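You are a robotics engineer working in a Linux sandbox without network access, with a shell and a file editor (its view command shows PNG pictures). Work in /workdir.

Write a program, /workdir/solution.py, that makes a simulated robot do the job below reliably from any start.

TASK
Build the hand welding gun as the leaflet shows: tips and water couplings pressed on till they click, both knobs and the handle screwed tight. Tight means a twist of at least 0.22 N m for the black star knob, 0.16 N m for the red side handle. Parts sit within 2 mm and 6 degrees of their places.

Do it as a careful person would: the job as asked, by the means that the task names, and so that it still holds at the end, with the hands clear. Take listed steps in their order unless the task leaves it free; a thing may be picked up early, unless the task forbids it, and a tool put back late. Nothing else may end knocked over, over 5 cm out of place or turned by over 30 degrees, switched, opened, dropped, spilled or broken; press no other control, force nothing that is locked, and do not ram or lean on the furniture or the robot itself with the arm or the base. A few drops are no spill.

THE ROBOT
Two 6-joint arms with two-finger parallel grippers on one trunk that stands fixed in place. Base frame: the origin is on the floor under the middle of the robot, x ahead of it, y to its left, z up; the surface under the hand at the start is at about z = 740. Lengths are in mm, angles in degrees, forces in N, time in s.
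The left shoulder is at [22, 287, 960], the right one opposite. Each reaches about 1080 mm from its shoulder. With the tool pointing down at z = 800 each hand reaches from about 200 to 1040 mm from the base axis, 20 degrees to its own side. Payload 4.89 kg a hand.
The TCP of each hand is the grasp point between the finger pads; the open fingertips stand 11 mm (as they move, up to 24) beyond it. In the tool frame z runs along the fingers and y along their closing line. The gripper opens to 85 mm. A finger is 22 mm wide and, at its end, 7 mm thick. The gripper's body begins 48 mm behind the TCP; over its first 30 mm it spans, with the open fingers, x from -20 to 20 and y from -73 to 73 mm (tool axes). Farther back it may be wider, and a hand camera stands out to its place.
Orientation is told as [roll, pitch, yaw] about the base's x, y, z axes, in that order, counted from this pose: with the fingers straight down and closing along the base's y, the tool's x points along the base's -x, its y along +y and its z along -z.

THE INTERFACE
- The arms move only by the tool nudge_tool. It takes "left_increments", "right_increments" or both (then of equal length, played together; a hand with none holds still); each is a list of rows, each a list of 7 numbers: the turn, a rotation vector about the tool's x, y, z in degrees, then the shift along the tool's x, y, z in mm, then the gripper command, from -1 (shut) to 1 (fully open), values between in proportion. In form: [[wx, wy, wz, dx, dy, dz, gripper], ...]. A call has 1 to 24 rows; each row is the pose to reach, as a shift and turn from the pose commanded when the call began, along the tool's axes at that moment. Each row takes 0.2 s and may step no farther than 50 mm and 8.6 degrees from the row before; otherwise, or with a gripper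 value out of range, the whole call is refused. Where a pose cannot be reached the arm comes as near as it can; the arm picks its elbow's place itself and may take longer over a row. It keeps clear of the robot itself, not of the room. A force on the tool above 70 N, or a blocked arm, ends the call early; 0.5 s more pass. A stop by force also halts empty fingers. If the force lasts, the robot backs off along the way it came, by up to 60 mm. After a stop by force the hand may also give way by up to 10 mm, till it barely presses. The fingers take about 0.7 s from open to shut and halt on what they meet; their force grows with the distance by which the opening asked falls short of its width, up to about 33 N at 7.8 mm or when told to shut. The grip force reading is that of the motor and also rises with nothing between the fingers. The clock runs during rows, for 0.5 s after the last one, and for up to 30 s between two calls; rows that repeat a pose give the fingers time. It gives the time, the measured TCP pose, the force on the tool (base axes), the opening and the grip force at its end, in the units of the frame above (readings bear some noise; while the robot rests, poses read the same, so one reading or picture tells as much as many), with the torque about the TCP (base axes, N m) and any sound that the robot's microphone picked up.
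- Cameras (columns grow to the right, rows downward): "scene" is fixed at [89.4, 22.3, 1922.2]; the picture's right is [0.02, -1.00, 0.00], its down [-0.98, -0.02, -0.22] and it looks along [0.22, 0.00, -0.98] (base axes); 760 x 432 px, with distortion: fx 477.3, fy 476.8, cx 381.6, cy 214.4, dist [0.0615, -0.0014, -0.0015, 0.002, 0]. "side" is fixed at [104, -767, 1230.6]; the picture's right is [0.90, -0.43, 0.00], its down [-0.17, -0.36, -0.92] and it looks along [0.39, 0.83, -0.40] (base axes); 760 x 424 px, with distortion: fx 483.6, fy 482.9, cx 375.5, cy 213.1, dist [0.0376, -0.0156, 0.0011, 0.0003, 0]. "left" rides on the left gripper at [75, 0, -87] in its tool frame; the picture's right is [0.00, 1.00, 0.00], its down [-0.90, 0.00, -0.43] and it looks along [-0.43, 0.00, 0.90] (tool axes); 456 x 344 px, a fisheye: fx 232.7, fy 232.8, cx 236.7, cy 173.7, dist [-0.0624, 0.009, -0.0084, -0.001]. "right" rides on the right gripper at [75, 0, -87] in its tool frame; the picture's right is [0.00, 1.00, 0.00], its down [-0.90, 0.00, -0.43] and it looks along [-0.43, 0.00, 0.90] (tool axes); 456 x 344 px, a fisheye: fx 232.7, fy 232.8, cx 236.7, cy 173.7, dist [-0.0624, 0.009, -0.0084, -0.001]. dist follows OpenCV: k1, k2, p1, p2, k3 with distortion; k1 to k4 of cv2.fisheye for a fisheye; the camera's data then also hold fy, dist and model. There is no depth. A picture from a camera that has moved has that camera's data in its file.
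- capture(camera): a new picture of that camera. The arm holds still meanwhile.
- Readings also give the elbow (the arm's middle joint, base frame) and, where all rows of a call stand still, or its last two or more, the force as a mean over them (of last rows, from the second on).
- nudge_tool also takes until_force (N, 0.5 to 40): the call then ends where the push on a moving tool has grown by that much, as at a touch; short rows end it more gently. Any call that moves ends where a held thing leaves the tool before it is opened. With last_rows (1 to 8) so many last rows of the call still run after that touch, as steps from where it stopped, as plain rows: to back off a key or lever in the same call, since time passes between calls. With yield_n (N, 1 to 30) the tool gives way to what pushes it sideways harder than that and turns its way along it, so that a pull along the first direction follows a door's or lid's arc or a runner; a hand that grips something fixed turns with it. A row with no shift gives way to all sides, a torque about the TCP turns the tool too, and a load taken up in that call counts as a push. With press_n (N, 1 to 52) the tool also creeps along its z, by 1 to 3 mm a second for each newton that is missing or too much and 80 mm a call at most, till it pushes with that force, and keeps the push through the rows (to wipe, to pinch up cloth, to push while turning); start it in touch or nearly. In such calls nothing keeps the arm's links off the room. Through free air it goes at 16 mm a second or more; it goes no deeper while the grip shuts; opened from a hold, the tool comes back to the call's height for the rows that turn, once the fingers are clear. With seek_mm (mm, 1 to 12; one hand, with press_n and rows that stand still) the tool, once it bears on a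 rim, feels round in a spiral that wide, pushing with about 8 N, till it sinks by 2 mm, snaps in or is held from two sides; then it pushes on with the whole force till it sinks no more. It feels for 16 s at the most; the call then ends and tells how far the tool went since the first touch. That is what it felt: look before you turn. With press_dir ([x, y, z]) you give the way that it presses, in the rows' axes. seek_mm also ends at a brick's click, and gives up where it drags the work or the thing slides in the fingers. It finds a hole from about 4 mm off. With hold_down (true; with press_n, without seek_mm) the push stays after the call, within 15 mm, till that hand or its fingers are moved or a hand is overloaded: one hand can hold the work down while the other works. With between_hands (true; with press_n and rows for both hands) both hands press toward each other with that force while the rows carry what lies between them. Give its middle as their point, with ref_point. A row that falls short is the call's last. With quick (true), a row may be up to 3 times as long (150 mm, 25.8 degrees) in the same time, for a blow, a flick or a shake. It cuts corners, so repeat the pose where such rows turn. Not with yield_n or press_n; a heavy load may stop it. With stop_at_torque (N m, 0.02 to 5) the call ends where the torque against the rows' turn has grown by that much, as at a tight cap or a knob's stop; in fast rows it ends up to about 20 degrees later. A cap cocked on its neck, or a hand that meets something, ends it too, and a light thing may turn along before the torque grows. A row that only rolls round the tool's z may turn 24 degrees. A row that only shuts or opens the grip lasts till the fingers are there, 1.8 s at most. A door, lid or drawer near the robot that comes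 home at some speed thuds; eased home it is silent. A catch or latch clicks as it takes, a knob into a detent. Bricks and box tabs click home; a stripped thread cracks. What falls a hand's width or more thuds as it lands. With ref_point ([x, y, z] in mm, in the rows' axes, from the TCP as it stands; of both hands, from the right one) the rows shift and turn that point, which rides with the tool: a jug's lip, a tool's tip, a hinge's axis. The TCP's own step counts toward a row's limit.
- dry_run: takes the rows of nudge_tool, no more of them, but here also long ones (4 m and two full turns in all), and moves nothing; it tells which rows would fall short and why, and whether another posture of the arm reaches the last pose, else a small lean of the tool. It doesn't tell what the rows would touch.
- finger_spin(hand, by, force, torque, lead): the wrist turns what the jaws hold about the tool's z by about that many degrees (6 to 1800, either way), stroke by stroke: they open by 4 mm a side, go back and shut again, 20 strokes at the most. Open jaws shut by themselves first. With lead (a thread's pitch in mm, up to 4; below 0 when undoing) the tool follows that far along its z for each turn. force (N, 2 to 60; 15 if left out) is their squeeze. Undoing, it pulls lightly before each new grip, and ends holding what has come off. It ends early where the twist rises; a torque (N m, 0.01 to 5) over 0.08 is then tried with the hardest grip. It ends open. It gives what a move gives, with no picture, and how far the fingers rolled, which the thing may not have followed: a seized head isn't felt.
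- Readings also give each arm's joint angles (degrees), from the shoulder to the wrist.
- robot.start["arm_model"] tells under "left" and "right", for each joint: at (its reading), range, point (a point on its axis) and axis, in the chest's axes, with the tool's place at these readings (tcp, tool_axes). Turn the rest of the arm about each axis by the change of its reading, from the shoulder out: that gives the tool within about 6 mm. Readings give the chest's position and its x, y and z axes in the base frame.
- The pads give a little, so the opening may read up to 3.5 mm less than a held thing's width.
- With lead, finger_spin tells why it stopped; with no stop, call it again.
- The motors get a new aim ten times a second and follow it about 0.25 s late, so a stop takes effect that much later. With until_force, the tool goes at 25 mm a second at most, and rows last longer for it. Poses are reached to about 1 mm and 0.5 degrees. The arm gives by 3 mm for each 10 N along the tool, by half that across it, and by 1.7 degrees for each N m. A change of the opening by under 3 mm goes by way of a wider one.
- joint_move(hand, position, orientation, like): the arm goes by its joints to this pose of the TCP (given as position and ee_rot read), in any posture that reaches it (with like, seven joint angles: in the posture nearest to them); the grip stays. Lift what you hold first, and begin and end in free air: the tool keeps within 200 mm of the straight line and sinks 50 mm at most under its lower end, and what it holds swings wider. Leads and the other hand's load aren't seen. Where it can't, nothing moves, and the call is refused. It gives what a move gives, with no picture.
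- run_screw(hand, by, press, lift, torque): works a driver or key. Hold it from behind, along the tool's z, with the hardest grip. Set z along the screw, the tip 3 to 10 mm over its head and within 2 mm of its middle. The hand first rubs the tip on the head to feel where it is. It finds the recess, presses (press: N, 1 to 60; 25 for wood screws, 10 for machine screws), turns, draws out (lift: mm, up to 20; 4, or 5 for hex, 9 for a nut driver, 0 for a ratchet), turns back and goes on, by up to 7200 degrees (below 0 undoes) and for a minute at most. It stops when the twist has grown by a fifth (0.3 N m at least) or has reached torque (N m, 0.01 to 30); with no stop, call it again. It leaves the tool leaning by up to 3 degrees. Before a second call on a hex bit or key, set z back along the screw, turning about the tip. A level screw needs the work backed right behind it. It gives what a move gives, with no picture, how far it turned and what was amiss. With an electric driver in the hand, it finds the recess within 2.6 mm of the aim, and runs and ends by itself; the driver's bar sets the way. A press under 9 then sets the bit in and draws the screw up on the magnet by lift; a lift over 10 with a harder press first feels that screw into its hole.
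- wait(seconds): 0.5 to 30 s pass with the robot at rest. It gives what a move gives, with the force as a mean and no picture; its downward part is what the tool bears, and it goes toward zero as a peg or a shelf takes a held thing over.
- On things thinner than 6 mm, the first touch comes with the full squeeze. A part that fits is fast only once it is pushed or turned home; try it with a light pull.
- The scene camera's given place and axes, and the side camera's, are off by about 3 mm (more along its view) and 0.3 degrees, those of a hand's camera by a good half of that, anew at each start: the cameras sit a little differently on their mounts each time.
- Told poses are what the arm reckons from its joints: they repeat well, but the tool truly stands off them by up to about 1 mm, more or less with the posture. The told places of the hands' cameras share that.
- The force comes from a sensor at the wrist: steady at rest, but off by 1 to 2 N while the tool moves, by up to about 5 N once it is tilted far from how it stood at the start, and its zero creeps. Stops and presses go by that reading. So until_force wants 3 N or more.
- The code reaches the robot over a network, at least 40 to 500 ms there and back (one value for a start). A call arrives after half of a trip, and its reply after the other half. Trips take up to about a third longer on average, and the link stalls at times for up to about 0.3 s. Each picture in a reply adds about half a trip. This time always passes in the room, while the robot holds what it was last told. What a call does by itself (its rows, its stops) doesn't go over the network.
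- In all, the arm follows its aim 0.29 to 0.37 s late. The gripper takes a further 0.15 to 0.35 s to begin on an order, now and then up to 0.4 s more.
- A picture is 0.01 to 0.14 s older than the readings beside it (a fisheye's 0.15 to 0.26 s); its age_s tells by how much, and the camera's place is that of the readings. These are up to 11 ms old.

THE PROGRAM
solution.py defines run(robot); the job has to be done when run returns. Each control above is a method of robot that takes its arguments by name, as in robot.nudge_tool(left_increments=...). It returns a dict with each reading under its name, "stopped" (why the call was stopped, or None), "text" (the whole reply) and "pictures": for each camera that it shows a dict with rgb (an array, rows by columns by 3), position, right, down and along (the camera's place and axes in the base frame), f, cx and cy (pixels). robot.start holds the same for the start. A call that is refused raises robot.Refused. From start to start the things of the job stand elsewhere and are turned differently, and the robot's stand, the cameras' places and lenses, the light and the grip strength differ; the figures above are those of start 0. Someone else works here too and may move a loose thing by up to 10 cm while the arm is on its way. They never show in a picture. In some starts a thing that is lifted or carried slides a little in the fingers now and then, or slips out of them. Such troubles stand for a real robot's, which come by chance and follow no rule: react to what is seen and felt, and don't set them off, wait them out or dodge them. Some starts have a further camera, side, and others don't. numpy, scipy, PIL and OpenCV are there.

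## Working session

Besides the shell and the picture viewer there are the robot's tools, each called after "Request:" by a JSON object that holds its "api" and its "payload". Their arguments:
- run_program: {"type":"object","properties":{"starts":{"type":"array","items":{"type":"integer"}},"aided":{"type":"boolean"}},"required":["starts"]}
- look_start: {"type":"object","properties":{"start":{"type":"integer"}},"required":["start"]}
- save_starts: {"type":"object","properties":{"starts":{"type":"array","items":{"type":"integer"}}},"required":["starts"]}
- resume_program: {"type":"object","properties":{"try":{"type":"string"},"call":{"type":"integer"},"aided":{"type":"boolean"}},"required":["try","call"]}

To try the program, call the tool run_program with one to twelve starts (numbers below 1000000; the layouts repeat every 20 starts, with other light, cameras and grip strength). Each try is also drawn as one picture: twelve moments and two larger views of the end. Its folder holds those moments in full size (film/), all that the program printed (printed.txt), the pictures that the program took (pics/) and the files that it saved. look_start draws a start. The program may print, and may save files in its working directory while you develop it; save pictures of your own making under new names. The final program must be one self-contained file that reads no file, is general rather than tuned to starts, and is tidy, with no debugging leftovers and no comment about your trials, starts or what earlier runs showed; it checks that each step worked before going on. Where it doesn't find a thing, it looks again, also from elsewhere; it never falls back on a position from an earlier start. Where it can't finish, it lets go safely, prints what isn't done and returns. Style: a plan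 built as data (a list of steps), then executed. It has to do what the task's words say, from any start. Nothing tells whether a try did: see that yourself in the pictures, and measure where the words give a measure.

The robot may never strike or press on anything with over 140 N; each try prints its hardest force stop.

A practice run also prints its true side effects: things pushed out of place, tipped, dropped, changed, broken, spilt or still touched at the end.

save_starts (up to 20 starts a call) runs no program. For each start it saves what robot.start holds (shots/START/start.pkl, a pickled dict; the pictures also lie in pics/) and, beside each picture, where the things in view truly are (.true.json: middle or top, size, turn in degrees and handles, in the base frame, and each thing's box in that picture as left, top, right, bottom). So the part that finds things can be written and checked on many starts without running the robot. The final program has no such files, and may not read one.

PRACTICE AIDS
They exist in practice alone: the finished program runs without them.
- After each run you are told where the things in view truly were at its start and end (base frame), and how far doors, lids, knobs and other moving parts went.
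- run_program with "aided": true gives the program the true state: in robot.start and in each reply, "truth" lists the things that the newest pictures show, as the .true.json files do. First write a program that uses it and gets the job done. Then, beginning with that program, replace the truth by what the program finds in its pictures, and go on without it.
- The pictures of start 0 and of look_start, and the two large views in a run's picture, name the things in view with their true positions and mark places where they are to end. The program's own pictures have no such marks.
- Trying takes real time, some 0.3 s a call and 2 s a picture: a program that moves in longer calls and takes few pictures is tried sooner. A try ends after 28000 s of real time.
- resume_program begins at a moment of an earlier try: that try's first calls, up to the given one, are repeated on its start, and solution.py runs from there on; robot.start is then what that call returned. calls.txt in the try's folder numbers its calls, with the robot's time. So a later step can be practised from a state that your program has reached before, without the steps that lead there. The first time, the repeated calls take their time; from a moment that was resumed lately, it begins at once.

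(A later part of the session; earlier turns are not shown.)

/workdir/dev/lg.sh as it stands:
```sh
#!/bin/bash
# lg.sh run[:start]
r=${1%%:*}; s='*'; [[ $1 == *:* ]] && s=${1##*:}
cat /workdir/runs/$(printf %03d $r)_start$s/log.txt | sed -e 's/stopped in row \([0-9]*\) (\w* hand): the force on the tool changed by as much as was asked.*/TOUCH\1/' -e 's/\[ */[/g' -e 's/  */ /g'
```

```bash
cd /workdir && cat src/i_work.py src/y_steps.py src/z_main.py; dev/lg.sh 11 | tail -n +150 | head -60; cat dev/lib.py dev/sv.py
```

```text
# ------------------------------------------------------------------ handling the parts

DETOUR = 9.0        # what it is worth, in the planner's costs, to avoid setting a part down on the way


class Fitter(Scene):
    def __init__(self, robot, plan):
        super().__init__(robot)
        self.plan = plan
        self.shunned = []           # tool poses that turned out badly
        self.width = 0.0            # opening of the fingers on the load

    # ---- deciding

    def planner(self, thing, arms, extra=()):
        obstacles = self.things(thing) + list(extra)
        return Planner(obstacles, {arm: float(arm is not self.active) for arm in arms}, self.shunned)

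    def fitting_arms(self):
        return [arm for arm in self.arms if arm.jig is not None]

    def way_to_seat(self, planner, thing, task, limit=np.inf):
        seat = self.jig.frame @ task.seat
        run_up = RUN_UP * seat[:3, 2] if task.kind is TIP else None
        return planner.way(thing, task.kind.alike(seat), run_up, task.means == "screw", limit)

    def free_spots(self, thing):
        """Places on the bench with room all round, now and when the gun is built; the handiest first."""
        gun = [Thing(task.kind, self.jig.frame @ task.seat) for task in self.plan]
        ground = Ground(self.things(thing) + gun)
        spots = apply(self.jig.frame, list(itertools.product(range(-520, 521, 40), range(-220, 121, 34), (0,))))
        disc = np.array([(*p, 0.0) for share in (0.2, 0.4, 0.6, 0.8, 1) for p in arc(0, 0, share, count=round(30 * share))])
        spots = [(*spot[:2], TABLE) for spot in spots]
        spots = [np.array(spot) for spot in spots if ground.headroom(spot + disc * (thing.kind.radius + 22), 15) >= 0
                 and apply(inverse(self.jig.frame), spot)[1] - thing.kind.radius > -265]
        return sorted(spots, key=lambda spot: np.linalg.norm(spot - thing.middle) + sum(
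            2 * max(0, abs(np.linalg.norm((spot - arm.base)[:2]) - 590) - 210) for arm in self.arms))

    def resting_poses(self, kind, spot, rest):
        frame = kind.rests[rest]
        frame = shifted(frame, -apply(frame, kind.middle) * (1, 1, 0))
        return [flat(*spot, yaw) @ frame for yaw in range(0, 360, 15)]

    def detour(self, thing, task):
        """The cost and the poses of a place to set a thing down, from which it is easier to mount."""
        planner, fitter = self.planner(thing, self.arms), self.planner(thing, self.fitting_arms())
        best = (np.inf, None)
        for count, spot in enumerate(self.free_spots(thing)[:24]):
            if best[0] < DETOUR + count / 2:
                break
            poses = self.resting_poses(thing.kind, spot, 0)
            onward = [self.way_to_seat(fitter, Thing(thing.kind, frame), task, DETOUR)
                      for frame in poses[::2 if thing.kind.period_at(poses[0]) == 360 else 24]]
            if any(onward):
                least = min(way.cost for way in onward if way)
                good = [way.take.part for way in onward if way and way.cost < least + 1.5]
                goals = good if len(onward) > 1 else poses
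                way = planner.way(thing, goals, limit=best[0] - least - DETOUR)
                if way:
                    best = (DETOUR + way.cost + least, goals)
        return best

    def tidy_away(self, thing):
        """Moves a part to a free place, turning it as near to upright as one grip allows."""
        planner, spots = self.planner(thing, self.arms), self.free_spots(thing)[:12]
        for rest, spot in itertools.product(range(len(thing.kind.rests)), spots):
            goals = self.resting_poses(thing.kind, spot, rest)
            if planner.way(thing, goals):
                return self.restage(thing, goals)
        raise Trouble(f"the {thing.kind.name} cannot be gripped where it lies")

    def uncover(self, task, taken):
        """Moves away the parts that the next one would shut in."""
        part = Thing(task.kind, self.jig.frame @ task.seat)
        for thing in list(self.loose):
            if thing is not taken and np.linalg.norm(thing.middle - part.middle) < task.kind.radius + thing.kind.radius + 50:
                now, later = (self.planner(thing, self.arms, extra).way(thing) for extra in ((), (part,)))
                if now and (later is None or later.cost > now.cost + 4):
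                    log("uncovering", thing.kind.name)
                    self.tidy_away(thing)

    def free_up(self, thing):
        """Moves the neighbour that keeps the fingers off a part, or else the part itself."""
        if not self.planner(thing, self.arms).way(thing):
            for other in sorted(self.loose, key=lambda other: np.linalg.norm(other.middle - thing.middle))[1:4]:
                obstacles = [third for third in self.things(thing) if third is not other]
                if Planner(obstacles, dict.fromkeys(self.arms, 0), self.shunned).way(thing):
                    return self.tidy_away(other)
        return self.tidy_away(thing)

    # ---- taking and letting go

    def checked(self, choose):
        """The best way that choose gives and the robot confirms as within its reach."""
        for _ in range(12):
            way = choose()
            if way is None:
                break
            self.use(way.arm)
            blocked = [berth.tool for berth in (way.take, way.put)
                       if not way.arm.would_reach([shifted(berth.tool, 70 * UP), berth.tool])]
            if not blocked:
                return way
            log("out of reach", blocked)
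            self.shunned += [(way.arm.side, tool) for tool in blocked]
        raise Trouble("no way to take hold")

    def take(self, thing, choose):
        """Looks closely at a part and picks it up; choose(arms) plans the way."""
        way, arms = None, self.arms
        for _ in range(4):
            way = self.checked(lambda: choose(arms))
            arm, expected = way.arm, Thing(thing.kind, thing.frame)
            log("way", thing.kind.name, arm.side, way.cost, way.hold.cost, way.take.cost, way.put.cost, lean_of(way.take.tool), way.take.opening)
            lookout = self.raised(arm, way.take.tool @ pose((0, 0, -50)), FULLY_OPEN, 15, 15)
            self.travel(arm, shifted(lookout, max(0, 100 * arm_camera_drop(lookout)) * UP), FULLY_OPEN)
            if not self.check_on(thing, arm.look()):
                self.loose.remove(thing)
                raise Missing(thing.kind, thing.middle)
            if np.linalg.norm(thing.middle - expected.middle) < 8 and choose([arm]):
                break
        way = self.checked(lambda: choose([arm]))
        self.travel(arm, self.raised(arm, way.take.tool, way.take.opening), way.take.opening)
        if arm.feel(way.take.tool, 4) > 2:
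            self.shunned.append((arm.side, way.take.tool))
            raise Trouble(f"the fingers met something beside the {thing.kind.name}")
        arm.grip(0)
        if abs(arm.opening - way.hold.width) > 3.5:
            self.shunned.append((arm.side, way.take.tool))
            arm.grip(way.take.opening)
            raise Trouble(f"the fingers missed the {thing.kind.name}")
        self.loose.remove(thing)
        held = inverse(arm.tool) @ way.take.part
        planned = inverse(way.hold.frame)
        self.load, self.width = Thing(thing.kind, pose((held[0, 3], planned[1, 3], held[2, 3]), planned[:3, :3])), arm.opening
        arm.move(shifted(arm.aim, 25 * UP), stride=8)
        self.gauge(arm, arm.look())
        return way

    def gauge(self, arm, view):
        """Measures how the load sits in the fingers; it may have slid."""
        if abs(arm.opening - self.width) > 4:
            raise Trouble(f"the {self.load.kind.name} has left the fingers")
        shape, guess = self.load.kind.shape, arm.tool @ self.load.frame
        about = arm.tool @ pose((0, 0, reach_of_fingers(self.width) - 6))
        firm, support = fit(shape, guess, [view], (1, 1, 0, 0, 0, 0.7), (4, 3, 2, 1.5), about)
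        loose, better = fit(shape, guess, [view], (4, 1, 4, 0, 8, 1), (10, 8, 6, 4, 3, 2, 1.5), about)
        def six(frame):
            change = inverse(about) @ frame @ inverse(guess) @ about
            return np.r_[change[:3, 3], turn_of(change)]
        log("gauge", six(firm), round(support, 2), six(loose), round(better, 2))
        self.load.frame = inverse(arm.tool) @ (loose if better > support + 0.08 else firm)

    def let_go(self, arm, opening):
        """Opens the fingers, lifts the hand clear and looks back."""
        self.load = None
        arm.grip(opening)
        arm.move(shifted(arm.aim, 55 * UP), stride=14)
        return arm.look()

    def set_down(self, arm, frame, opening):
        """Sets the load on the bench."""
        thing = Thing(self.load.kind, frame)
        self.travel(arm, self.raised(arm, frame @ inverse(self.load.frame)))
        self.gauge(arm, arm.look())
        tool = frame @ inverse(self.load.frame)
        arm.move(self.raised(arm, tool, room=6, margin=1), stride=10)
        arm.feel(shifted(tool, -6 * UP), 3.5)
        view = self.let_go(arm, opening)
        self.loose.append(thing)
        self.check_on(thing, view)

    def restage(self, thing, goals):
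        way = self.take(thing, lambda arms: self.planner(thing, arms).way(thing, goals))
        self.set_down(way.arm, way.put.part, way.put.opening)

    # ---- mounting

    def line_up(self, arm, seat, run_up):
        """Brings the load just above its seat; gives the tool's pose for the seat, as measured from there."""
        self.travel(arm, self.raised(arm, shifted(seat, run_up) @ inverse(self.load.frame), room=7, margin=4))
        view = arm.look()
        self.gauge(arm, view)
        blockers = [(thing.kind.shape, thing.frame) for thing in self.things(self.jig)[len(self.fixed):][:len(self.mounted)]]
        blockers.append((self.load.kind.shape, arm.tool @ self.load.frame))
        jig, support = fit(JIG.shape, arm.jig, [view], (1, 1, 0, 0, 0, 0), (3, 2, 1.5), pose(seat[:3, 3]), blockers)
        log("jig", jig[:3, 3] - arm.jig[:3, 3], support)
        if support > 0.5:
            seat = jig @ inverse(arm.jig) @ seat
        tool = seat @ inverse(self.load.frame)
        arm.move(self.raised(arm, shifted(tool, run_up), room=6, margin=4), stride=10)
        return tool

    def lay(self, arm, seat, task):
        """Lowers the load over its studs or into its hole, feeling round for them if it catches."""
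        for _ in range(3):
            tool = self.line_up(arm, seat, np.zeros(3))
            arm.feel(shifted(tool, -2.5 * UP))
            log("landed", arm.position - tool[:3, 3])
            for _ in range(2):
                if arm.position[2] - tool[2, 3] > 2:
                    arm.press(-UP, 8, seek_mm=4)
                    log("sought", arm.position - tool[:3, 3])
            if arm.position[2] - tool[2, 3] < 2:
                return
        raise Trouble(f"the {task.kind.name} does not go down to its seat")

    def screw(self, arm, seat, task):
        tool = self.line_up(arm, seat, np.zeros(3))
        arm.feel(shifted(tool, -2.5 * UP))
        log("landed", arm.position - tool[:3, 3])
        arm.look()
        arm.press(-UP, 6, seek_mm=3)
        log("sought", arm.position - tool[:3, 3])
        for _ in range(4):
            arm.spin(by=1080, force=20, torque=1.6 * task.twist, lead=1.25)
            log("spun", arm.position - tool[:3, 3])
            if arm.stopped:
                break

    def click(self, arm, seat, task):
        inward = -seat[:3, 2]
        run_up = -RUN_UP * inward if task.kind is TIP else np.zeros(3)
        tool = self.line_up(arm, seat, run_up)
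        if task.kind is TIP:
            if arm.feel(shifted(tool, run_up), 4) > 2:
                raise Trouble("the tip met something on its way down")
            arm.look()
        arm.feel(shifted(tool, 4 * inward))
        log("landed", arm.position - tool[:3, 3])
        arm.press(inward, 25, seek_mm=3)
        log("pressed", arm.position - tool[:3, 3])

    def mount(self, task):
        """One try at a step of the plan."""
        spares = [thing for thing in self.loose if thing.kind is task.kind] or [self.search(task.kind)]
        ways = [(self.way_to_seat(self.planner(thing, self.fitting_arms()), thing, task), thing) for thing in spares]
        way, thing = min(ways, key=lambda pair: pair[0].cost if pair[0] else np.inf)
        self.uncover(task, thing)
        if way is None or way.cost > DETOUR + 2:
            cost, goals = self.detour(thing, task)
            log("detour", cost, way and way.cost)
            if goals and (way is None or cost < way.cost):
                self.restage(thing, goals)
            elif way is None:
                self.free_up(thing)
        way = self.take(thing, lambda arms: self.way_to_seat(
            self.planner(thing, [arm for arm in arms if arm.jig is not None]), thing, task))
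        arm, seat = way.arm, way.put.part
        getattr(self, task.means)(arm, seat, task)
        view = self.let_go(arm, way.put.opening)
        part = Thing(task.kind, seat)
        frame, support = refit(part, [view], self.things(), 2)
        log("placed", frame[:3, 3] - seat[:3, 3], yaw_of(frame @ inverse(seat)), support)
        self.mounted.append((task.kind, inverse(self.jig.frame) @ seat))

    def recover(self, trouble):
        """Gets the hand empty and clear, and finds a part that was lost."""
        arm, lost = self.active, trouble if isinstance(trouble, Missing) else None
        if self.load and abs(arm.opening - self.width) > 4:
            lost, self.load = Missing(self.load.kind, arm.position), None
        arm.move(self.raised(arm, arm.aim, room=25, margin=2), stride=12)
        if self.load:
            thing = Thing(self.load.kind, arm.tool @ self.load.frame)
            planner, hold = self.planner(thing, [arm]), Hold(0, inverse(self.load.frame), round(self.width, 1))
            berths = (planner.berth(arm, hold, self.resting_poses(thing.kind, spot, rest), 0)
                      for rest in range(len(thing.kind.rests)) for spot in self.free_spots(thing)[:20])
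            berth = next(filter(None, berths), None)
            if berth is None:
                raise Trouble(f"there is no place to put the {thing.kind.name} down")
            self.set_down(arm, berth.part, berth.opening)
        if lost:
            self.search(lost.kind, lost.near)

    def carry_out(self, task):
        trouble = None
        for _ in range(7):
            try:
                if trouble:
                    self.recover(trouble)
                return self.mount(task)
            except Trouble as latest:
                print(f"{task.name}: {latest}")
                log("TROUBLE", latest)
                trouble = latest
        raise trouble


class Missing(Trouble):
    def __init__(self, kind, near):
        super().__init__(f"the {kind.name} is not where it was")
        self.kind, self.near = kind, near


def arm_camera_drop(tool):
    """The sine of the angle by which the hand's camera is swung down."""
    return -tool[2, 0]


RUN_UP = 17.0


# ------------------------------------------------------------------ the plan

# seat: the part's pose in the gun's frame; means: how it is made fast; twist: for screws, in N m.
Step = namedtuple("Step", "name kind seat means twist", defaults=("lay", 0.0))
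SIDEWAYS = step((0, 0, 0, 0, 90, 0))

PLAN = [
    Step("bush on the pivot", BUSH, flat(*PIVOT, DECK)),
    Step("long arm on the bush", LONG_ARM, flat(*PIVOT, 41.3)),
    Step("short arm on its two studs", SHORT_ARM, flat(*STUD_THREADED, 41)),
    Step("air cylinder between post and long arm", CYLINDER, flat(-83, -65, 45.5, 90)),
    Step("clevis pin through the rear lug", PIN, flat(*POST, 45)),
    Step("clevis pin through the rod's eye", PIN, flat(*ARM_EYE, 45)),
    Step("shunt on its two studs", SHUNT, flat(41, -28.5, 57.3)),
    Step("collar on the long arm's stud", COLLAR, flat(*STUD_ARM, 71.5)),
    Step("collar on the bus bar's stud", COLLAR, flat(*STUD_BUS, 71.5)),
    Step("spacer on the pivot", SPACER, flat(*PIVOT, 57.3)),
    Step("spacer on the plain stud", SPACER, flat(*STUD_PLAIN, 57.3)),
    Step("spacer on the threaded stud", SPACER, flat(*STUD_THREADED, 57.3)),
    Step("side plate on the spacers", PLATE, flat(0, -55, 83.5)),
    Step("knob on the pivot", KNOB, flat(*PIVOT, 88), "screw", 0.22),
    Step("knob on the threaded stud", KNOB, flat(*STUD_THREADED, 88), "screw", 0.22),
    Step("tip on the long arm", TIP, flat(STUB_X, -13, 49.3, -90) @ SIDEWAYS, "click"),
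    Step("tip on the short arm", TIP, flat(STUB_X, -97, 49, 90) @ SIDEWAYS, "click"),
    Step("side handle", HANDLE, flat(*STUD_HANDLE, 82), "screw", 0.16),
    Step("red coupling", RED_COUPLING, flat(*SOCKET_RED, 81.5), "click"),
    Step("blue coupling", BLUE_COUPLING, flat(*SOCKET_BLUE, 81.5), "click"),
]


def run(robot):
    fitter, done = Fitter(robot, PLAN), 0
    try:
        fitter.survey([task.kind for task in PLAN])
        for task in PLAN:
            log("==", task.name)
            fitter.carry_out(task)
            done += 1
    except Trouble as trouble:
        print(f"Stopped: {trouble}. Not done: " + "; ".join(task.name for task in PLAN[done:]))
    fitter.park()
 #115 t=256.5 l p=[471.7 478.2 792. ] r=[-0.1, 0.0, -83.8] F=[0.3 0.6 -3.6] T=[-0.09 0.07 0.03] w=17.9 g=40.7
 view 39
gauge [-0.01 0.04 -0. -0. 0. 0.29] 0.68 [0.14 0.04 1.3 -0. 0.63 0.29] 0.68
 #117 t=262.0 l p=[435.5 81.1 878.1] r=[-0.1, -0.3, -89.5] F=[0.1 -0.5 -3.6] T=[0.07 0.04 0.03] w=17.9 g=40.4
 view 40
gauge [0.4 0.04 0. 0. -0. -0.24] 0.67 [0.61 0. -0.08 -0. 2.5 -0.06] 0.74
jig [0.03 -0.52 0. ] 0.73
 #119 t=264.1 l p=[435.7 80. 876.7] r=[-0.1, -0.3, -90.0] F=[0.1 0.2 -3.5] T=[-0.02 0.01 0.03] w=17.9 g=40.5
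 #120 t=265.7 l p=[435.5 80.3 869.7] r=[-0.1, -0.3, -90.0] F=[0.3 -0.1 -3.5] T=[0.02 0.1 0.03] w=17.9 g=40.0 TOUCH4
landed [0.8 0.29 60.88]
 #121 t=288.1 l p=[435.5 80.7 808.5] r=[0.1, 0.3, -88.7] F=[-3. -6.1 3.4] T=[0.11 -0.04 -0.49] w=17.9 g=40.7 the left tool went since the first touch: [0.2, 0.1, -1.0]
sought [0.8 0.69 -0.32]
 #122 t=290.6 l p=[435.4 80.7 808.5] r=[0.1, 0.3, -88.9] F=[-0.3 -0.2 0.3] T=[0.01 -0.02 0.02] w=33.5 g=0.1
 #123 t=292.6 l p=[437.1 82.9 861.1] r=[-0.4, 0.3, -87.9] F=[-0.3 -0.2 -0.5] T=[0.02 -0.03 0.02] w=33.5 g=0.1
 view 41
placed [0.48 -0.94 0. ] 0.51 0.8
== air cylinder between post and long arm
detour inf None
TROUBLE the air cylinder cannot be gripped where it lies
 #125 t=324.5 l p=[437.1 82.9 861. ] r=[-0.4, 0.3, -87.9] F=[0.2 -0.3 0. ] T=[0.03 0.06 0.01] w=33.5 g=0.1
detour inf None
TROUBLE the air cylinder cannot be gripped where it lies
 #126 t=355.9 l p=[437.1 82.9 861. ] r=[-0.4, 0.3, -87.9] F=[-0.5 -0.3 -0.1] T=[0.02 -0.06 0.01] w=33.5 g=0.1
detour inf None
TROUBLE the air cylinder cannot be gripped where it lies
 #127 t=387.3 l p=[437.1 82.9 861. ] r=[-0.4, 0.3, -87.9] F=[0.5 0. -0.2] T=[-0.02 0.07 0.03] w=33.5 g=0.1
detour inf None
TROUBLE the air cylinder cannot be gripped where it lies
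 #128 t=418.7 l p=[437.1 82.9 861. ] r=[-0.4, 0.3, -87.9] F=[0.2 -0.4 0.4] T=[0.04 0.05 0.03] w=33.5 g=0.1
detour inf None
TROUBLE the air cylinder cannot be gripped where it lies
 #129 t=450.1 l p=[437.1 82.9 861. ] r=[-0.4, 0.3, -87.9] F=[0. -0.3 0. ] T=[0.02 0. 0.02] w=33.5 g=0.0
detour inf None
TROUBLE the air cylinder cannot be gripped where it lies
 #130 t=481.5 l p=[437.1 82.9 861. ] r=[-0.4, 0.3, -87.9] F=[0.4 -0.5 0.1] T=[0.07 0.09 0.01] w=33.5 g=0.1
detour inf None
TROUBLE the air cylinder cannot be gripped where it lies
 #131 t=516.7 l p=[397.8 650.4 1038.9] r=[0.0, -0.2, 0.0] F=[0.2 -0.5 0.4] T=[0.05 0.03 0.01] w=85.0 g=0.1
import sys,glob,pickle,time
sys.path.insert(0,'/workdir/dev')
for _f in sorted(glob.glob('/workdir/src/[a-y]*.py')): exec(compile(open(_f).read(),_f,'exec'))
from sheet import sheet
from truth import truth
np.set_printoptions(precision=2,suppress=True,linewidth=200)
def rundir(n):
    r,_,s=str(n).partition(':'); return sorted(glob.glob(f'/workdir/runs/{int(r):03d}_start{s or "*"}'))[0]
def lv(run,k):
    d=pickle.load(open(f'{rundir(run)}/views/{k:03d}.pkl','rb')); v=View.__new__(View); v.__dict__.update(d); v.rgb=v.rgb.astype(np.float32); v.number=k
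    v.remount(inverse(v.told)@v.frame); return v
def nviews(run): return len(glob.glob(f'{rundir(run)}/views/*.pkl'))
def old(c,opening=85.):
    tool=pose(c['pose'][0],c['pose'][1]); return View(c,tool,opening,np.eye(4))
def draw(v,items=(),sc=2,crop=None,mask=False):
    im=cv2.resize(v.rgb.astype(np.uint8),None,fx=sc,fy=sc,interpolation=cv2.INTER_CUBIC); allp=[]
    if mask:
        cs,_=cv2.findContours(cv2.resize(v.clear,None,fx=sc,fy=sc,interpolation=cv2.INTER_NEAREST),cv2.RETR_LIST,cv2.CHAIN_APPROX_NONE); cv2.drawContours(im,cs,-1,(255,0,255),1)
    for shape,P,*col in items:
        _,px,_=visible_edges(shape,v,inverse(v.frame)@P,()); allp.append(px)
        for p in px: cv2.circle(im,tuple(np.round((p+.5)*sc*8-4).astype(int)),8,col[0] if col else (0,255,0),-1,cv2.LINE_AA,3)
    if crop is not None and len(allp[0]):
        lo=np.maximum(allp[0].min(0)-crop,0)*sc; hi=(allp[0].max(0)+crop)*sc; im=im[int(lo[1]):int(hi[1]),int(lo[0]):int(hi[0])]
    return im
def show(ims,cols,size=None,labels=None,out='/workdir/t.png'):
    if size: ims=[cv2.resize(i,None,fx=min(size[0]/i.shape[1],size[1]/i.shape[0]),fy=min(size[0]/i.shape[1],size[1]/i.shape[0]),interpolation=cv2.INTER_AREA) for i in ims]
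    sheet(ims,cols,out,labels)
from lib import *
# sv.py run cols scale k...
run,cols,sc=sys.argv[1],int(sys.argv[2]),float(sys.argv[3]); ks=[]
for a in sys.argv[4:]:
    ks+=list(range(int(a.split('-')[0]),int(a.split('-')[1])+1)) if '-' in a else [int(a)]
ks=[k for k in ks if k<nviews(run)]
show([draw(lv(run,k),sc=sc) for k in ks],cols,labels=ks)
```

```bash
cd /workdir && ls runs/011_start22 runs/011_start22/film | head -40; cd dev && python3 sv.py 11 3 1.4 7 4 24 27 37 41; cat t14.py
```

```text
runs/011_start22:
calls.txt
film
film.png
log.txt
pics
printed.txt
solution.py
views

runs/011_start22/film:
00_0s.png
01_24s.png
02_48s.png
03_70s.png
04_107s.png
05_135s.png
06_175s.png
07_211s.png
08_246s.png
09_324s.png
10_450s.png
11_517s.png
from lib import *
W=pickle.load(open('worlds.pkl','rb')); KINDS={k.name:k for k in list(globals().values()) if isinstance(k,Kind)}
class R: pass
for s in map(int,sys.argv[1:]) if sys.argv[1:] else W:
    r=R(); r.start=pickle.load(open(f'/workdir/shots/{s%20}/start.pkl','rb')); arms=[Arm(r,x) for x in ('left','right')]
    things=[Thing(KINDS[n],f) for n,f in W[s]]; G=things[0].frame; t0=time.time(); o=[]; loose=[t for t in things if t.kind.grips]; cur=arms[0]
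    for st in PLAN:
        seat=G@st.seat; best=None
        for t in [t for t in loose if t.kind is st.kind]:
            P=Planner([x for x in things if x is not t],{a:0 if a is cur else 1 for a in arms},[])
            w=P.way(t,st.kind.alike(seat),seat[:3,2]*15 if st.kind is TIP else None,st.means=='screw')
            if best is None or (w and (best[0] is None or w.cost<best[0].cost)): best=(w,t)
        w,t=best; loose.remove(t)
        if w is None or w.cost>3: o.append(f"{st.kind.name[:9]}:"+(f"{w.arm.side[0]} {w.cost:.1f}=h{w.hold.cost:.1f}+t{w.take.cost:.1f}+p{w.put.cost:.1f} L{lean_of(w.take.tool):.0f}" if w else 'NONE'+str(P.way(t) and round(P.way(t).cost,1))))
        if w: cur=w.arm
        t.frame=seat
    print(s,f'{time.time()-t0:.0f}s',' | '.join(o),flush=True)
```

View /workdir/t.png

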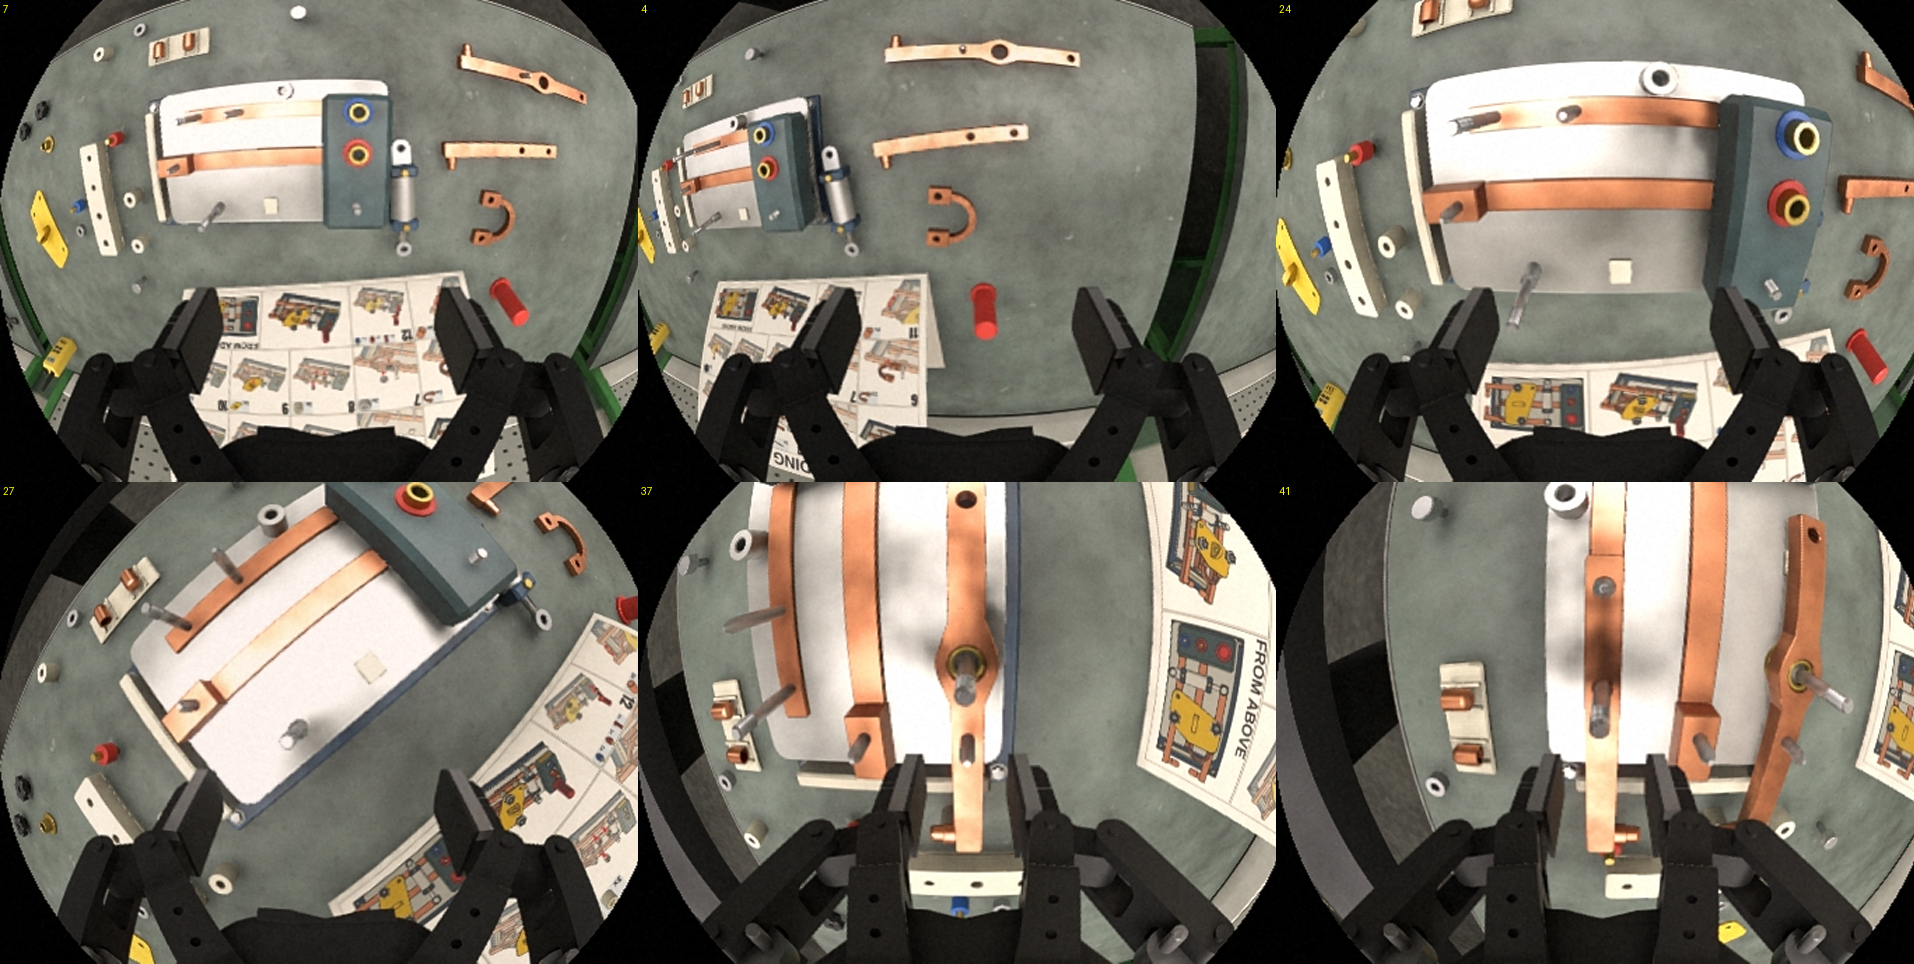

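Request:
{"api": "run_program", "payload": {"starts": [23]}}

```text
start 23: the program ran to its end; ended at 1411 s after 605 calls; force stops 0; side effects: none; picture: runs/012_start23/film.png
truly, at the start (base frame, mm): flanged bush middle [573.0, -235.0, 750.0], turned 27.0 degrees; short copper arm middle [431.0, 537.0, 748.0], turned -92.0 degrees; long copper arm middle [343.0, 628.0, 760.0], turned -106.0 degrees; air cylinder middle [626.0, 420.0, 759.0], turned 179.0 degrees; clevis pin middle [662.0, 90.0, 758.0], turned 88.0 degrees; clevis pin middle [300.0, 331.0, 758.0], turned 158.0 degrees; copper shunt middle [761.0, 577.0, 747.0], turned 75.0 degrees; steel collar middle [466.0, 63.0, 746.0], turned -140.0 degrees; steel collar middle [515.0, 79.0, 746.0], turned 138.0 degrees; nylon spacer middle [654.0, 307.0, 753.0], turned 147.0 degrees; nylon spacer middle [442.0, -197.0, 753.0], turned 98.0 degrees; nylon spacer middle [319.0, -237.0, 753.0], turned 151.0 degrees; yellow side plate middle [506.0, -89.0, 758.0], turned -117.0 degrees; copper gun tip middle [335.0, 182.0, 756.0], turned -90.0 degrees; copper gun tip middle [334.0, 138.0, 756.0], turned -90.0 degrees; black star knob middle [299.0, -56.0, 751.0], turned -108.0 degrees
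truly, at the end (base frame, mm): flanged bush middle [545.0, 220.0, 786.0], turned 70.0 degrees; short copper arm middle [444.0, 180.0, 790.0], turned -90.0 degrees; long copper arm middle [540.0, 202.0, 802.0], turned -89.0 degrees; air cylinder middle [479.0, 303.0, 805.0], turned -90.0 degrees; clevis pin middle [415.0, 303.0, 804.0], turned 101.0 degrees; clevis pin middle [544.0, 302.0, 804.0], turned 145.0 degrees; copper shunt middle [517.0, 161.0, 805.0], turned -90.0 degrees; steel collar middle [545.0, 179.0, 818.0], turned -124.0 degrees; steel collar middle [488.0, 179.0, 818.0], turned 137.0 degrees; nylon spacer middle [435.0, 205.0, 811.0], turned 134.0 degrees; nylon spacer middle [545.0, 220.0, 811.0], turned 160.0 degrees; nylon spacer middle [435.0, 255.0, 811.0], turned -164.0 degrees; yellow side plate middle [490.0, 217.0, 842.0], turned -90.0 degrees; copper gun tip middle [464.0, 101.0, 790.0], turned -90.0 degrees; copper gun tip middle [514.0, 100.0, 786.0], turned -88.0 degrees; black star knob middle [545.0, 220.0, 839.0], turned -144.0 degrees
air cylinder between post and long arm: no way to take hold
air cylinder between post and long arm: no way to take hold
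air cylinder between post and long arm: no way to take hold
clevis pin through the rod's eye: no way to take hold
clevis pin through the rod's eye: no way to take hold
```

```bash
cd /workdir && dev/lg.sh 12 | sed -n '/== air cyl/,/== shunt/p' | cut -c1-230 | grep -v '^ \[' | head -120
```

```text
== air cylinder between post and long arm
out of reach [array([[0.01, 1. , 0. , 625.7 ],
out of reach [array([[0.01, 1. , 0. , 625.63],
out of reach [array([[0.01, 1. , 0. , 625.7 ],
out of reach [array([[0.01, 1. , 0. , 625.57],
out of reach [array([[0.01, 1. , 0. , 625.63],
out of reach [array([[0.01, 1. , 0. , 625.76],
out of reach [array([[0.01, 1. , 0. , 625.57],
out of reach [array([[0.01, 1. , 0. , 625.76],
out of reach [array([[0.01, 1. , -0. , 625.67],
out of reach [array([[0.01, 1. , 0. , 625.51],
out of reach [array([[0.01, 1. , -0. , 625.74],
out of reach [array([[0.01, 1. , 0. , 625.51],
TROUBLE no way to take hold
 #156 t=307.3 l p=[434.6 179.4 867. ] r=[-0.3, -3.9, 90.0] F=[0.9 0.2 -0.1] T=[-0.02 0.13 -0.03] w=33.6 g=0.1
out of reach [array([[0.01, 1. , -0. , 625.62],
out of reach [array([[0.01, 1. , -0. , 625.63],
out of reach [array([[0.08, 0.97, 0.25, 621.05],
out of reach [array([[0.01, 1. , -0. , 625.69],
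out of reach [array([[0.01, 1. , 0. , 625.48],
out of reach [array([[0.01, 1. , -0. , 625.55],
out of reach [array([[0.01, 1. , 0. , 625.58],
out of reach [array([[0.01, 1. , -0. , 625.65],
out of reach [array([[0.01, 1. , -0. , 625.79],
out of reach [array([[0.01, 1. , -0. , 625.59],
out of reach [array([[0.01, 1. , -0. , 625.74],
out of reach [array([[0.01, 1. , -0. , 625.61],
TROUBLE no way to take hold
 #181 t=321.9 l p=[434.6 179.4 867. ] r=[-0.3, -3.9, 90.0] F=[0.7 0.1 0. ] T=[0. 0.11 -0.02] w=33.6 g=0.1
detour 10.63 12.93
way air cylinder left 0.66 0.5 0.12 0.04 0.0 46.5
 #184 t=329.9 l p=[626.1 432.4 821.4] r=[0.1, 0.0, 89.6] F=[0.5 0. 0.5] T=[0. 0.08 0. ] w=85.2 g=0.1
 view 43
close look air cylinder [(array([0.6 , 0.61, 0. ]), array([0., 0., 1.]), -90.54349176557228, np.float64(0.27437434203053745))]
 #188 t=334.5 l p=[626.6 432.3 795.8] r=[0.1, 0.0, 89.6] F=[0.4 0.5 0.7] T=[-0.05 0.08 0. ] w=46.4 g=0.0
 #189 t=336.7 l p=[626.5 432.3 771.1] r=[0.1, 0.0, 89.6] F=[1. 0.2 0.3] T=[-0.02 0.16 0.01] w=46.4 g=0.0
 #190 t=338.7 l p=[626.5 432.3 771.3] r=[0.1, 0.0, 89.2] F=[1.1 0.2 0.5] T=[0.02 0.16 0. ] w=30.8 g=26.9
 #191 t=340.5 l p=[626.5 432.4 796.1] r=[0.1, 0.0, 89.2] F=[0.6 -0.2 -1.7] T=[0.05 0.09 -0.03] w=30.8 g=27.4
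 view 44
gauge [0.26 -0.91 -0. 0. 0. -0.07] 0.47 [0.22 -0.64 0.09 -0. 0.75 -0.24] 0.52
 #193 t=345.2 l p=[420.8 590.9 780.4] r=[0.2, 0.3, 119.9] F=[0.9 -0.2 -1.9] T=[0.06 0.15 -0.01] w=30.8 g=27.0
 view 45
gauge [0.15 0.07 0. -0. -0. 0.01] 0.48 [0.12 0.05 0.06 0. -1.09 0.09] 0.55
 #195 t=346.9 l p=[420.8 591.3 776.7] r=[0.2, 0.3, 119.9] F=[0.6 -0.1 -1.5] T=[0.03 0.09 -0.02] w=30.8 g=26.7
 #196 t=348.3 l p=[420.3 590.7 771.4] r=[0.2, 0.3, 119.9] F=[0.4 0.2 -1.6] T=[-0.02 0.07 -0.01] w=30.8 g=26.3 TOUCH4
 #197 t=349.8 l p=[420.2 590.7 771.3] r=[0.2, 0.3, 119.9] F=[0.8 -0.5 0. ] T=[0.07 0.12 -0.02] w=46.8 g=0.1
 #198 t=351.6 l p=[420. 590.7 826.1] r=[0.1, 0.3, 119.9] F=[1. 0. 0.3] T=[0. 0.14 -0.01] w=46.8 g=0.0
 view 46
close look air cylinder [(array([-0. , -0.61, 0. ]), array([0., 0., 1.]), -59.943000747652576, np.float64(0.26471188175407834))]
out of reach [array([[0.01, 1. , -0. , 626.35],
out of reach [array([[0.01, 1. , -0. , 626.16],
out of reach [array([[0.08, 0.97, 0.25, 621.2 ],
out of reach [array([[0.01, 1. , -0. , 626.41],
out of reach [array([[0.01, 1. , -0. , 626.28],
TROUBLE no way to take hold
 #210 t=360.1 l p=[420. 590.7 826. ] r=[0.2, 0.3, 119.9] F=[0.7 0.2 0.4] T=[-0.02 0.11 0. ] w=46.8 g=0.1
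way air cylinder left 1.54 0.0 0.59 0.95 0.0 46.5
 #213 t=367.7 l p=[423.7 585.1 821.4] r=[-0.1, 0.2, -45.5] F=[0.5 -0.5 0.4] T=[0.08 0.09 0. ] w=84.8 g=0.0
 #214 t=369.3 l p=[424.8 584.6 821.9] r=[-0.3, -0.2, -59.9] F=[0.2 0.1 0. ] T=[0. 0.05 0. ] w=84.8 g=0.0
 view 47
close look air cylinder [(array([0.21, -0.14, 0. ]), array([0., 0., 1.]), -59.980732304386464, np.float64(0.24335611057040196))]
 #218 t=374.0 l p=[424.4 584.2 772.3] r=[0.1, 0.0, -59.9] F=[1.1 -0.2 0.8] T=[0.02 0.16 0.01] w=46.8 g=0.0
 #219 t=375.3 l p=[424.7 584.3 771.1] r=[0.1, 0.0, -59.9] F=[1.2 -0.3 0.6] T=[0.05 0.18 0.01] w=46.8 g=0.0
 #220 t=377.3 l p=[424.7 584.3 771.2] r=[0.1, 0.0, -59.9] F=[1.3 0.2 0.6] T=[-0.02 0.2 0. ] w=30.8 g=26.4
 #221 t=379.1 l p=[424.4 584.1 796.3] r=[0.1, 0.0, -59.9] F=[0.5 0. -1.6] T=[0.02 0.09 -0.02] w=30.8 g=26.8
 view 48
gauge [-0.78 0.18 0. -0. -0. 0.67] 0.49 [0.35 0.08 -1.49 0. 0.92 0.9 ] 0.56
 #223 t=384.1 l p=[473.5 302.9 824.4] r=[-0.1, 0.0, 0.7] F=[0.9 0.3 -0.6] T=[-0.04 0.13 0.02] w=30.8 g=26.8
 view 49
gauge [0.16 -0.09 0. -0. -0. -0.27] 0.59 [0.71 0.03 -3.51 -0. -0.99 -0.9 ] 0.64
jig [0.05 0.22 0. ] 0.78
 #225 t=385.8 l p=[473.6 303. 823.9] r=[-0.1, 0.0, 0.7] F=[1. -0.2 -1. ] T=[0.04 0.14 0. ] w=30.8 g=26.5
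 #226 t=387.3 l p=[473.3 302.9 817.3] r=[-0.1, 0.1, 0.7] F=[0.3 -0.2 -1. ] T=[0.04 0.04 0.01] w=30.8 g=27.0 TOUCH3
landed [-0.8 -0.41 0.02]
 #227 t=388.7 l p=[473.3 302.9 817.1] r=[-0.1, 0.0, 0.7] F=[0.6 0.4 0.5] T=[-0.06 0.09 0. ] w=42.8 g=0.1
 #228 t=390.5 l p=[473.2 303. 872. ] r=[-0.1, 0.0, 0.7] F=[0.1 0.3 0.1] T=[-0.04 0.01 -0.01] w=42.8 g=0.1
 view 50
placed [-1.11 -0.18 0. ] 0.61 0.7
== clevis pin through the rear lug
way clevis pin left 0.02 0.0 0.01 0.01 0.0 33.8
 #232 t=397.0 l p=[661.8 88.7 838.9] r=[0.0, 0.1, -15.0] F=[0.4 -0.3 0.5] T=[0.04 0.07 0.01] w=85.2 g=0.0
 view 51
close look clevis pin [(array([1.09, 1.14, 0. ]), array([0., 0., 1.]), 0.0, np.float64(0.221148984937658))]
 #236 t=402.0 l p=[662.9 90. 789.4] r=[0.0, 0.1, -15.0] F=[0.5 0.2 0.7] T=[-0.03 0.07 0. ] w=34.0 g=0.0
 #237 t=403.2 l p=[662.9 90. 789.4] r=[0.0, 0.1, -15.0] F=[1. 0. 0.6] T=[0.01 0.14 0. ] w=34.0 g=0.1
 #238 t=404.9 l p=[662.9 90. 789.4] r=[0.0, 0.1, -15.0] F=[0.7 0.1 0.3] T=[0. 0.09 -0.01] w=17.6 g=26.9
 #239 t=406.7 l p=[662.6 89.8 813.9] r=[0.0, 0.1, -15.0] F=[1.1 0.1 -0.6] T=[-0.01 0.16 -0.02] w=17.6 g=26.4
 view 52
gauge [0.01 0.44 0. 0. 0. 0. ] 0.55 [-0.21 0.42 0.26 0. -0.56 -0. ] 0.55
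 #241 t=411.8 l p=[415.3 302.9 864.1] r=[-0.1, 0.0, -0.2] F=[0.6 0.3 0.5] T=[-0.02 0.1 0.01] w=17.6 g=26.5
 view 53
gauge [-0.36 -0.21 0. -0. 0. 0. ] 0.64 [1.89 -0.28 -2.85 -0. 2.33 -0.02] 0.54
jig [-0.29 0.12 0. ] 0.8
 #243 t=413.5 l p=[415.4 302.7 863.2] r=[-0.1, 0.0, -0.2] F=[0.8 0.6 -0.1] T=[-0.07 0.11 0.01] w=17.6 g=27.1
 #244 t=415.9 l p=[415.5 303.4 835. ] r=[-0.1, 0.0, -0.2] F=[0.4 -0.3 1. ] T=[0.01 0.08 0.01] w=17.6 g=26.8 TOUCH8
landed [0.65 0.4 0.02]
 #245 t=417.4 l p=[415.5 303.3 835. ] r=[-0.1, 0.0, -0.2] F=[0.4 -0.1 0.9] T=[0. 0.05 0.01] w=33.6 g=0.0
 #246 t=419.2 l p=[414.8 303.3 889.8] r=[-0.1, 0.0, -0.2] F=[0.8 0.5 0.1] T=[-0.06 0.11 -0.02] w=33.6 g=0.0
 view 54
placed [-0.11 0.51 0. ] 0.0 0.47
== clevis pin through the rod's eye
 #248 t=425.0 l p=[400.1 650.5 1040.3] r=[-0.1, -0.1, -0.2] F=[0.7 0.4 0.1] T=[-0.06 0.09 -0.02] w=84.8 g=0.1
out of reach [array([[0.5 , -0.87, 0. , 299.84],
out of reach [array([[0.26, -0.97, 0. , 299.84],
out of reach [array([[-0. , -1. , 0. , 299.84],
out of reach [array([[0.71, -0.71, 0. , 299.84],
out of reach [array([[-0.26, -0.97, 0. , 299.84],
out of reach [array([[-0.5 , -0.87, 0. , 299.84],
out of reach [array([[0.87, -0.5 , 0. , 299.84],
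out of reach [array([[-0.71, -0.71, 0. , 299.84],
out of reach [array([[-0.87, -0.5 , 0. , 299.84],
out of reach [array([[0.97, -0.26, 0. , 299.84],
out of reach [array([[-0.97, -0.26, 0. , 299.84],
out of reach [array([[-1. , 0. , 0. , 299.84],
TROUBLE no way to take hold
 #273 t=435.2 r p=[399.5 -649.7 1040.8] r=[-0.2, -0.1, 0.1] F=[0.4 -1.1 -0.1] T=[0.16 0.1 0.02] w=85.2 g=0.0
out of reach [array([[-0.97, 0.26, 0. , 299.84],
out of reach [array([[1. , -0. , 0. , 299.84],
out of reach [array([[-0.87, 0.5 , 0. , 299.84],
out of reach [array([[-0.71, 0.71, 0. , 299.84],
```

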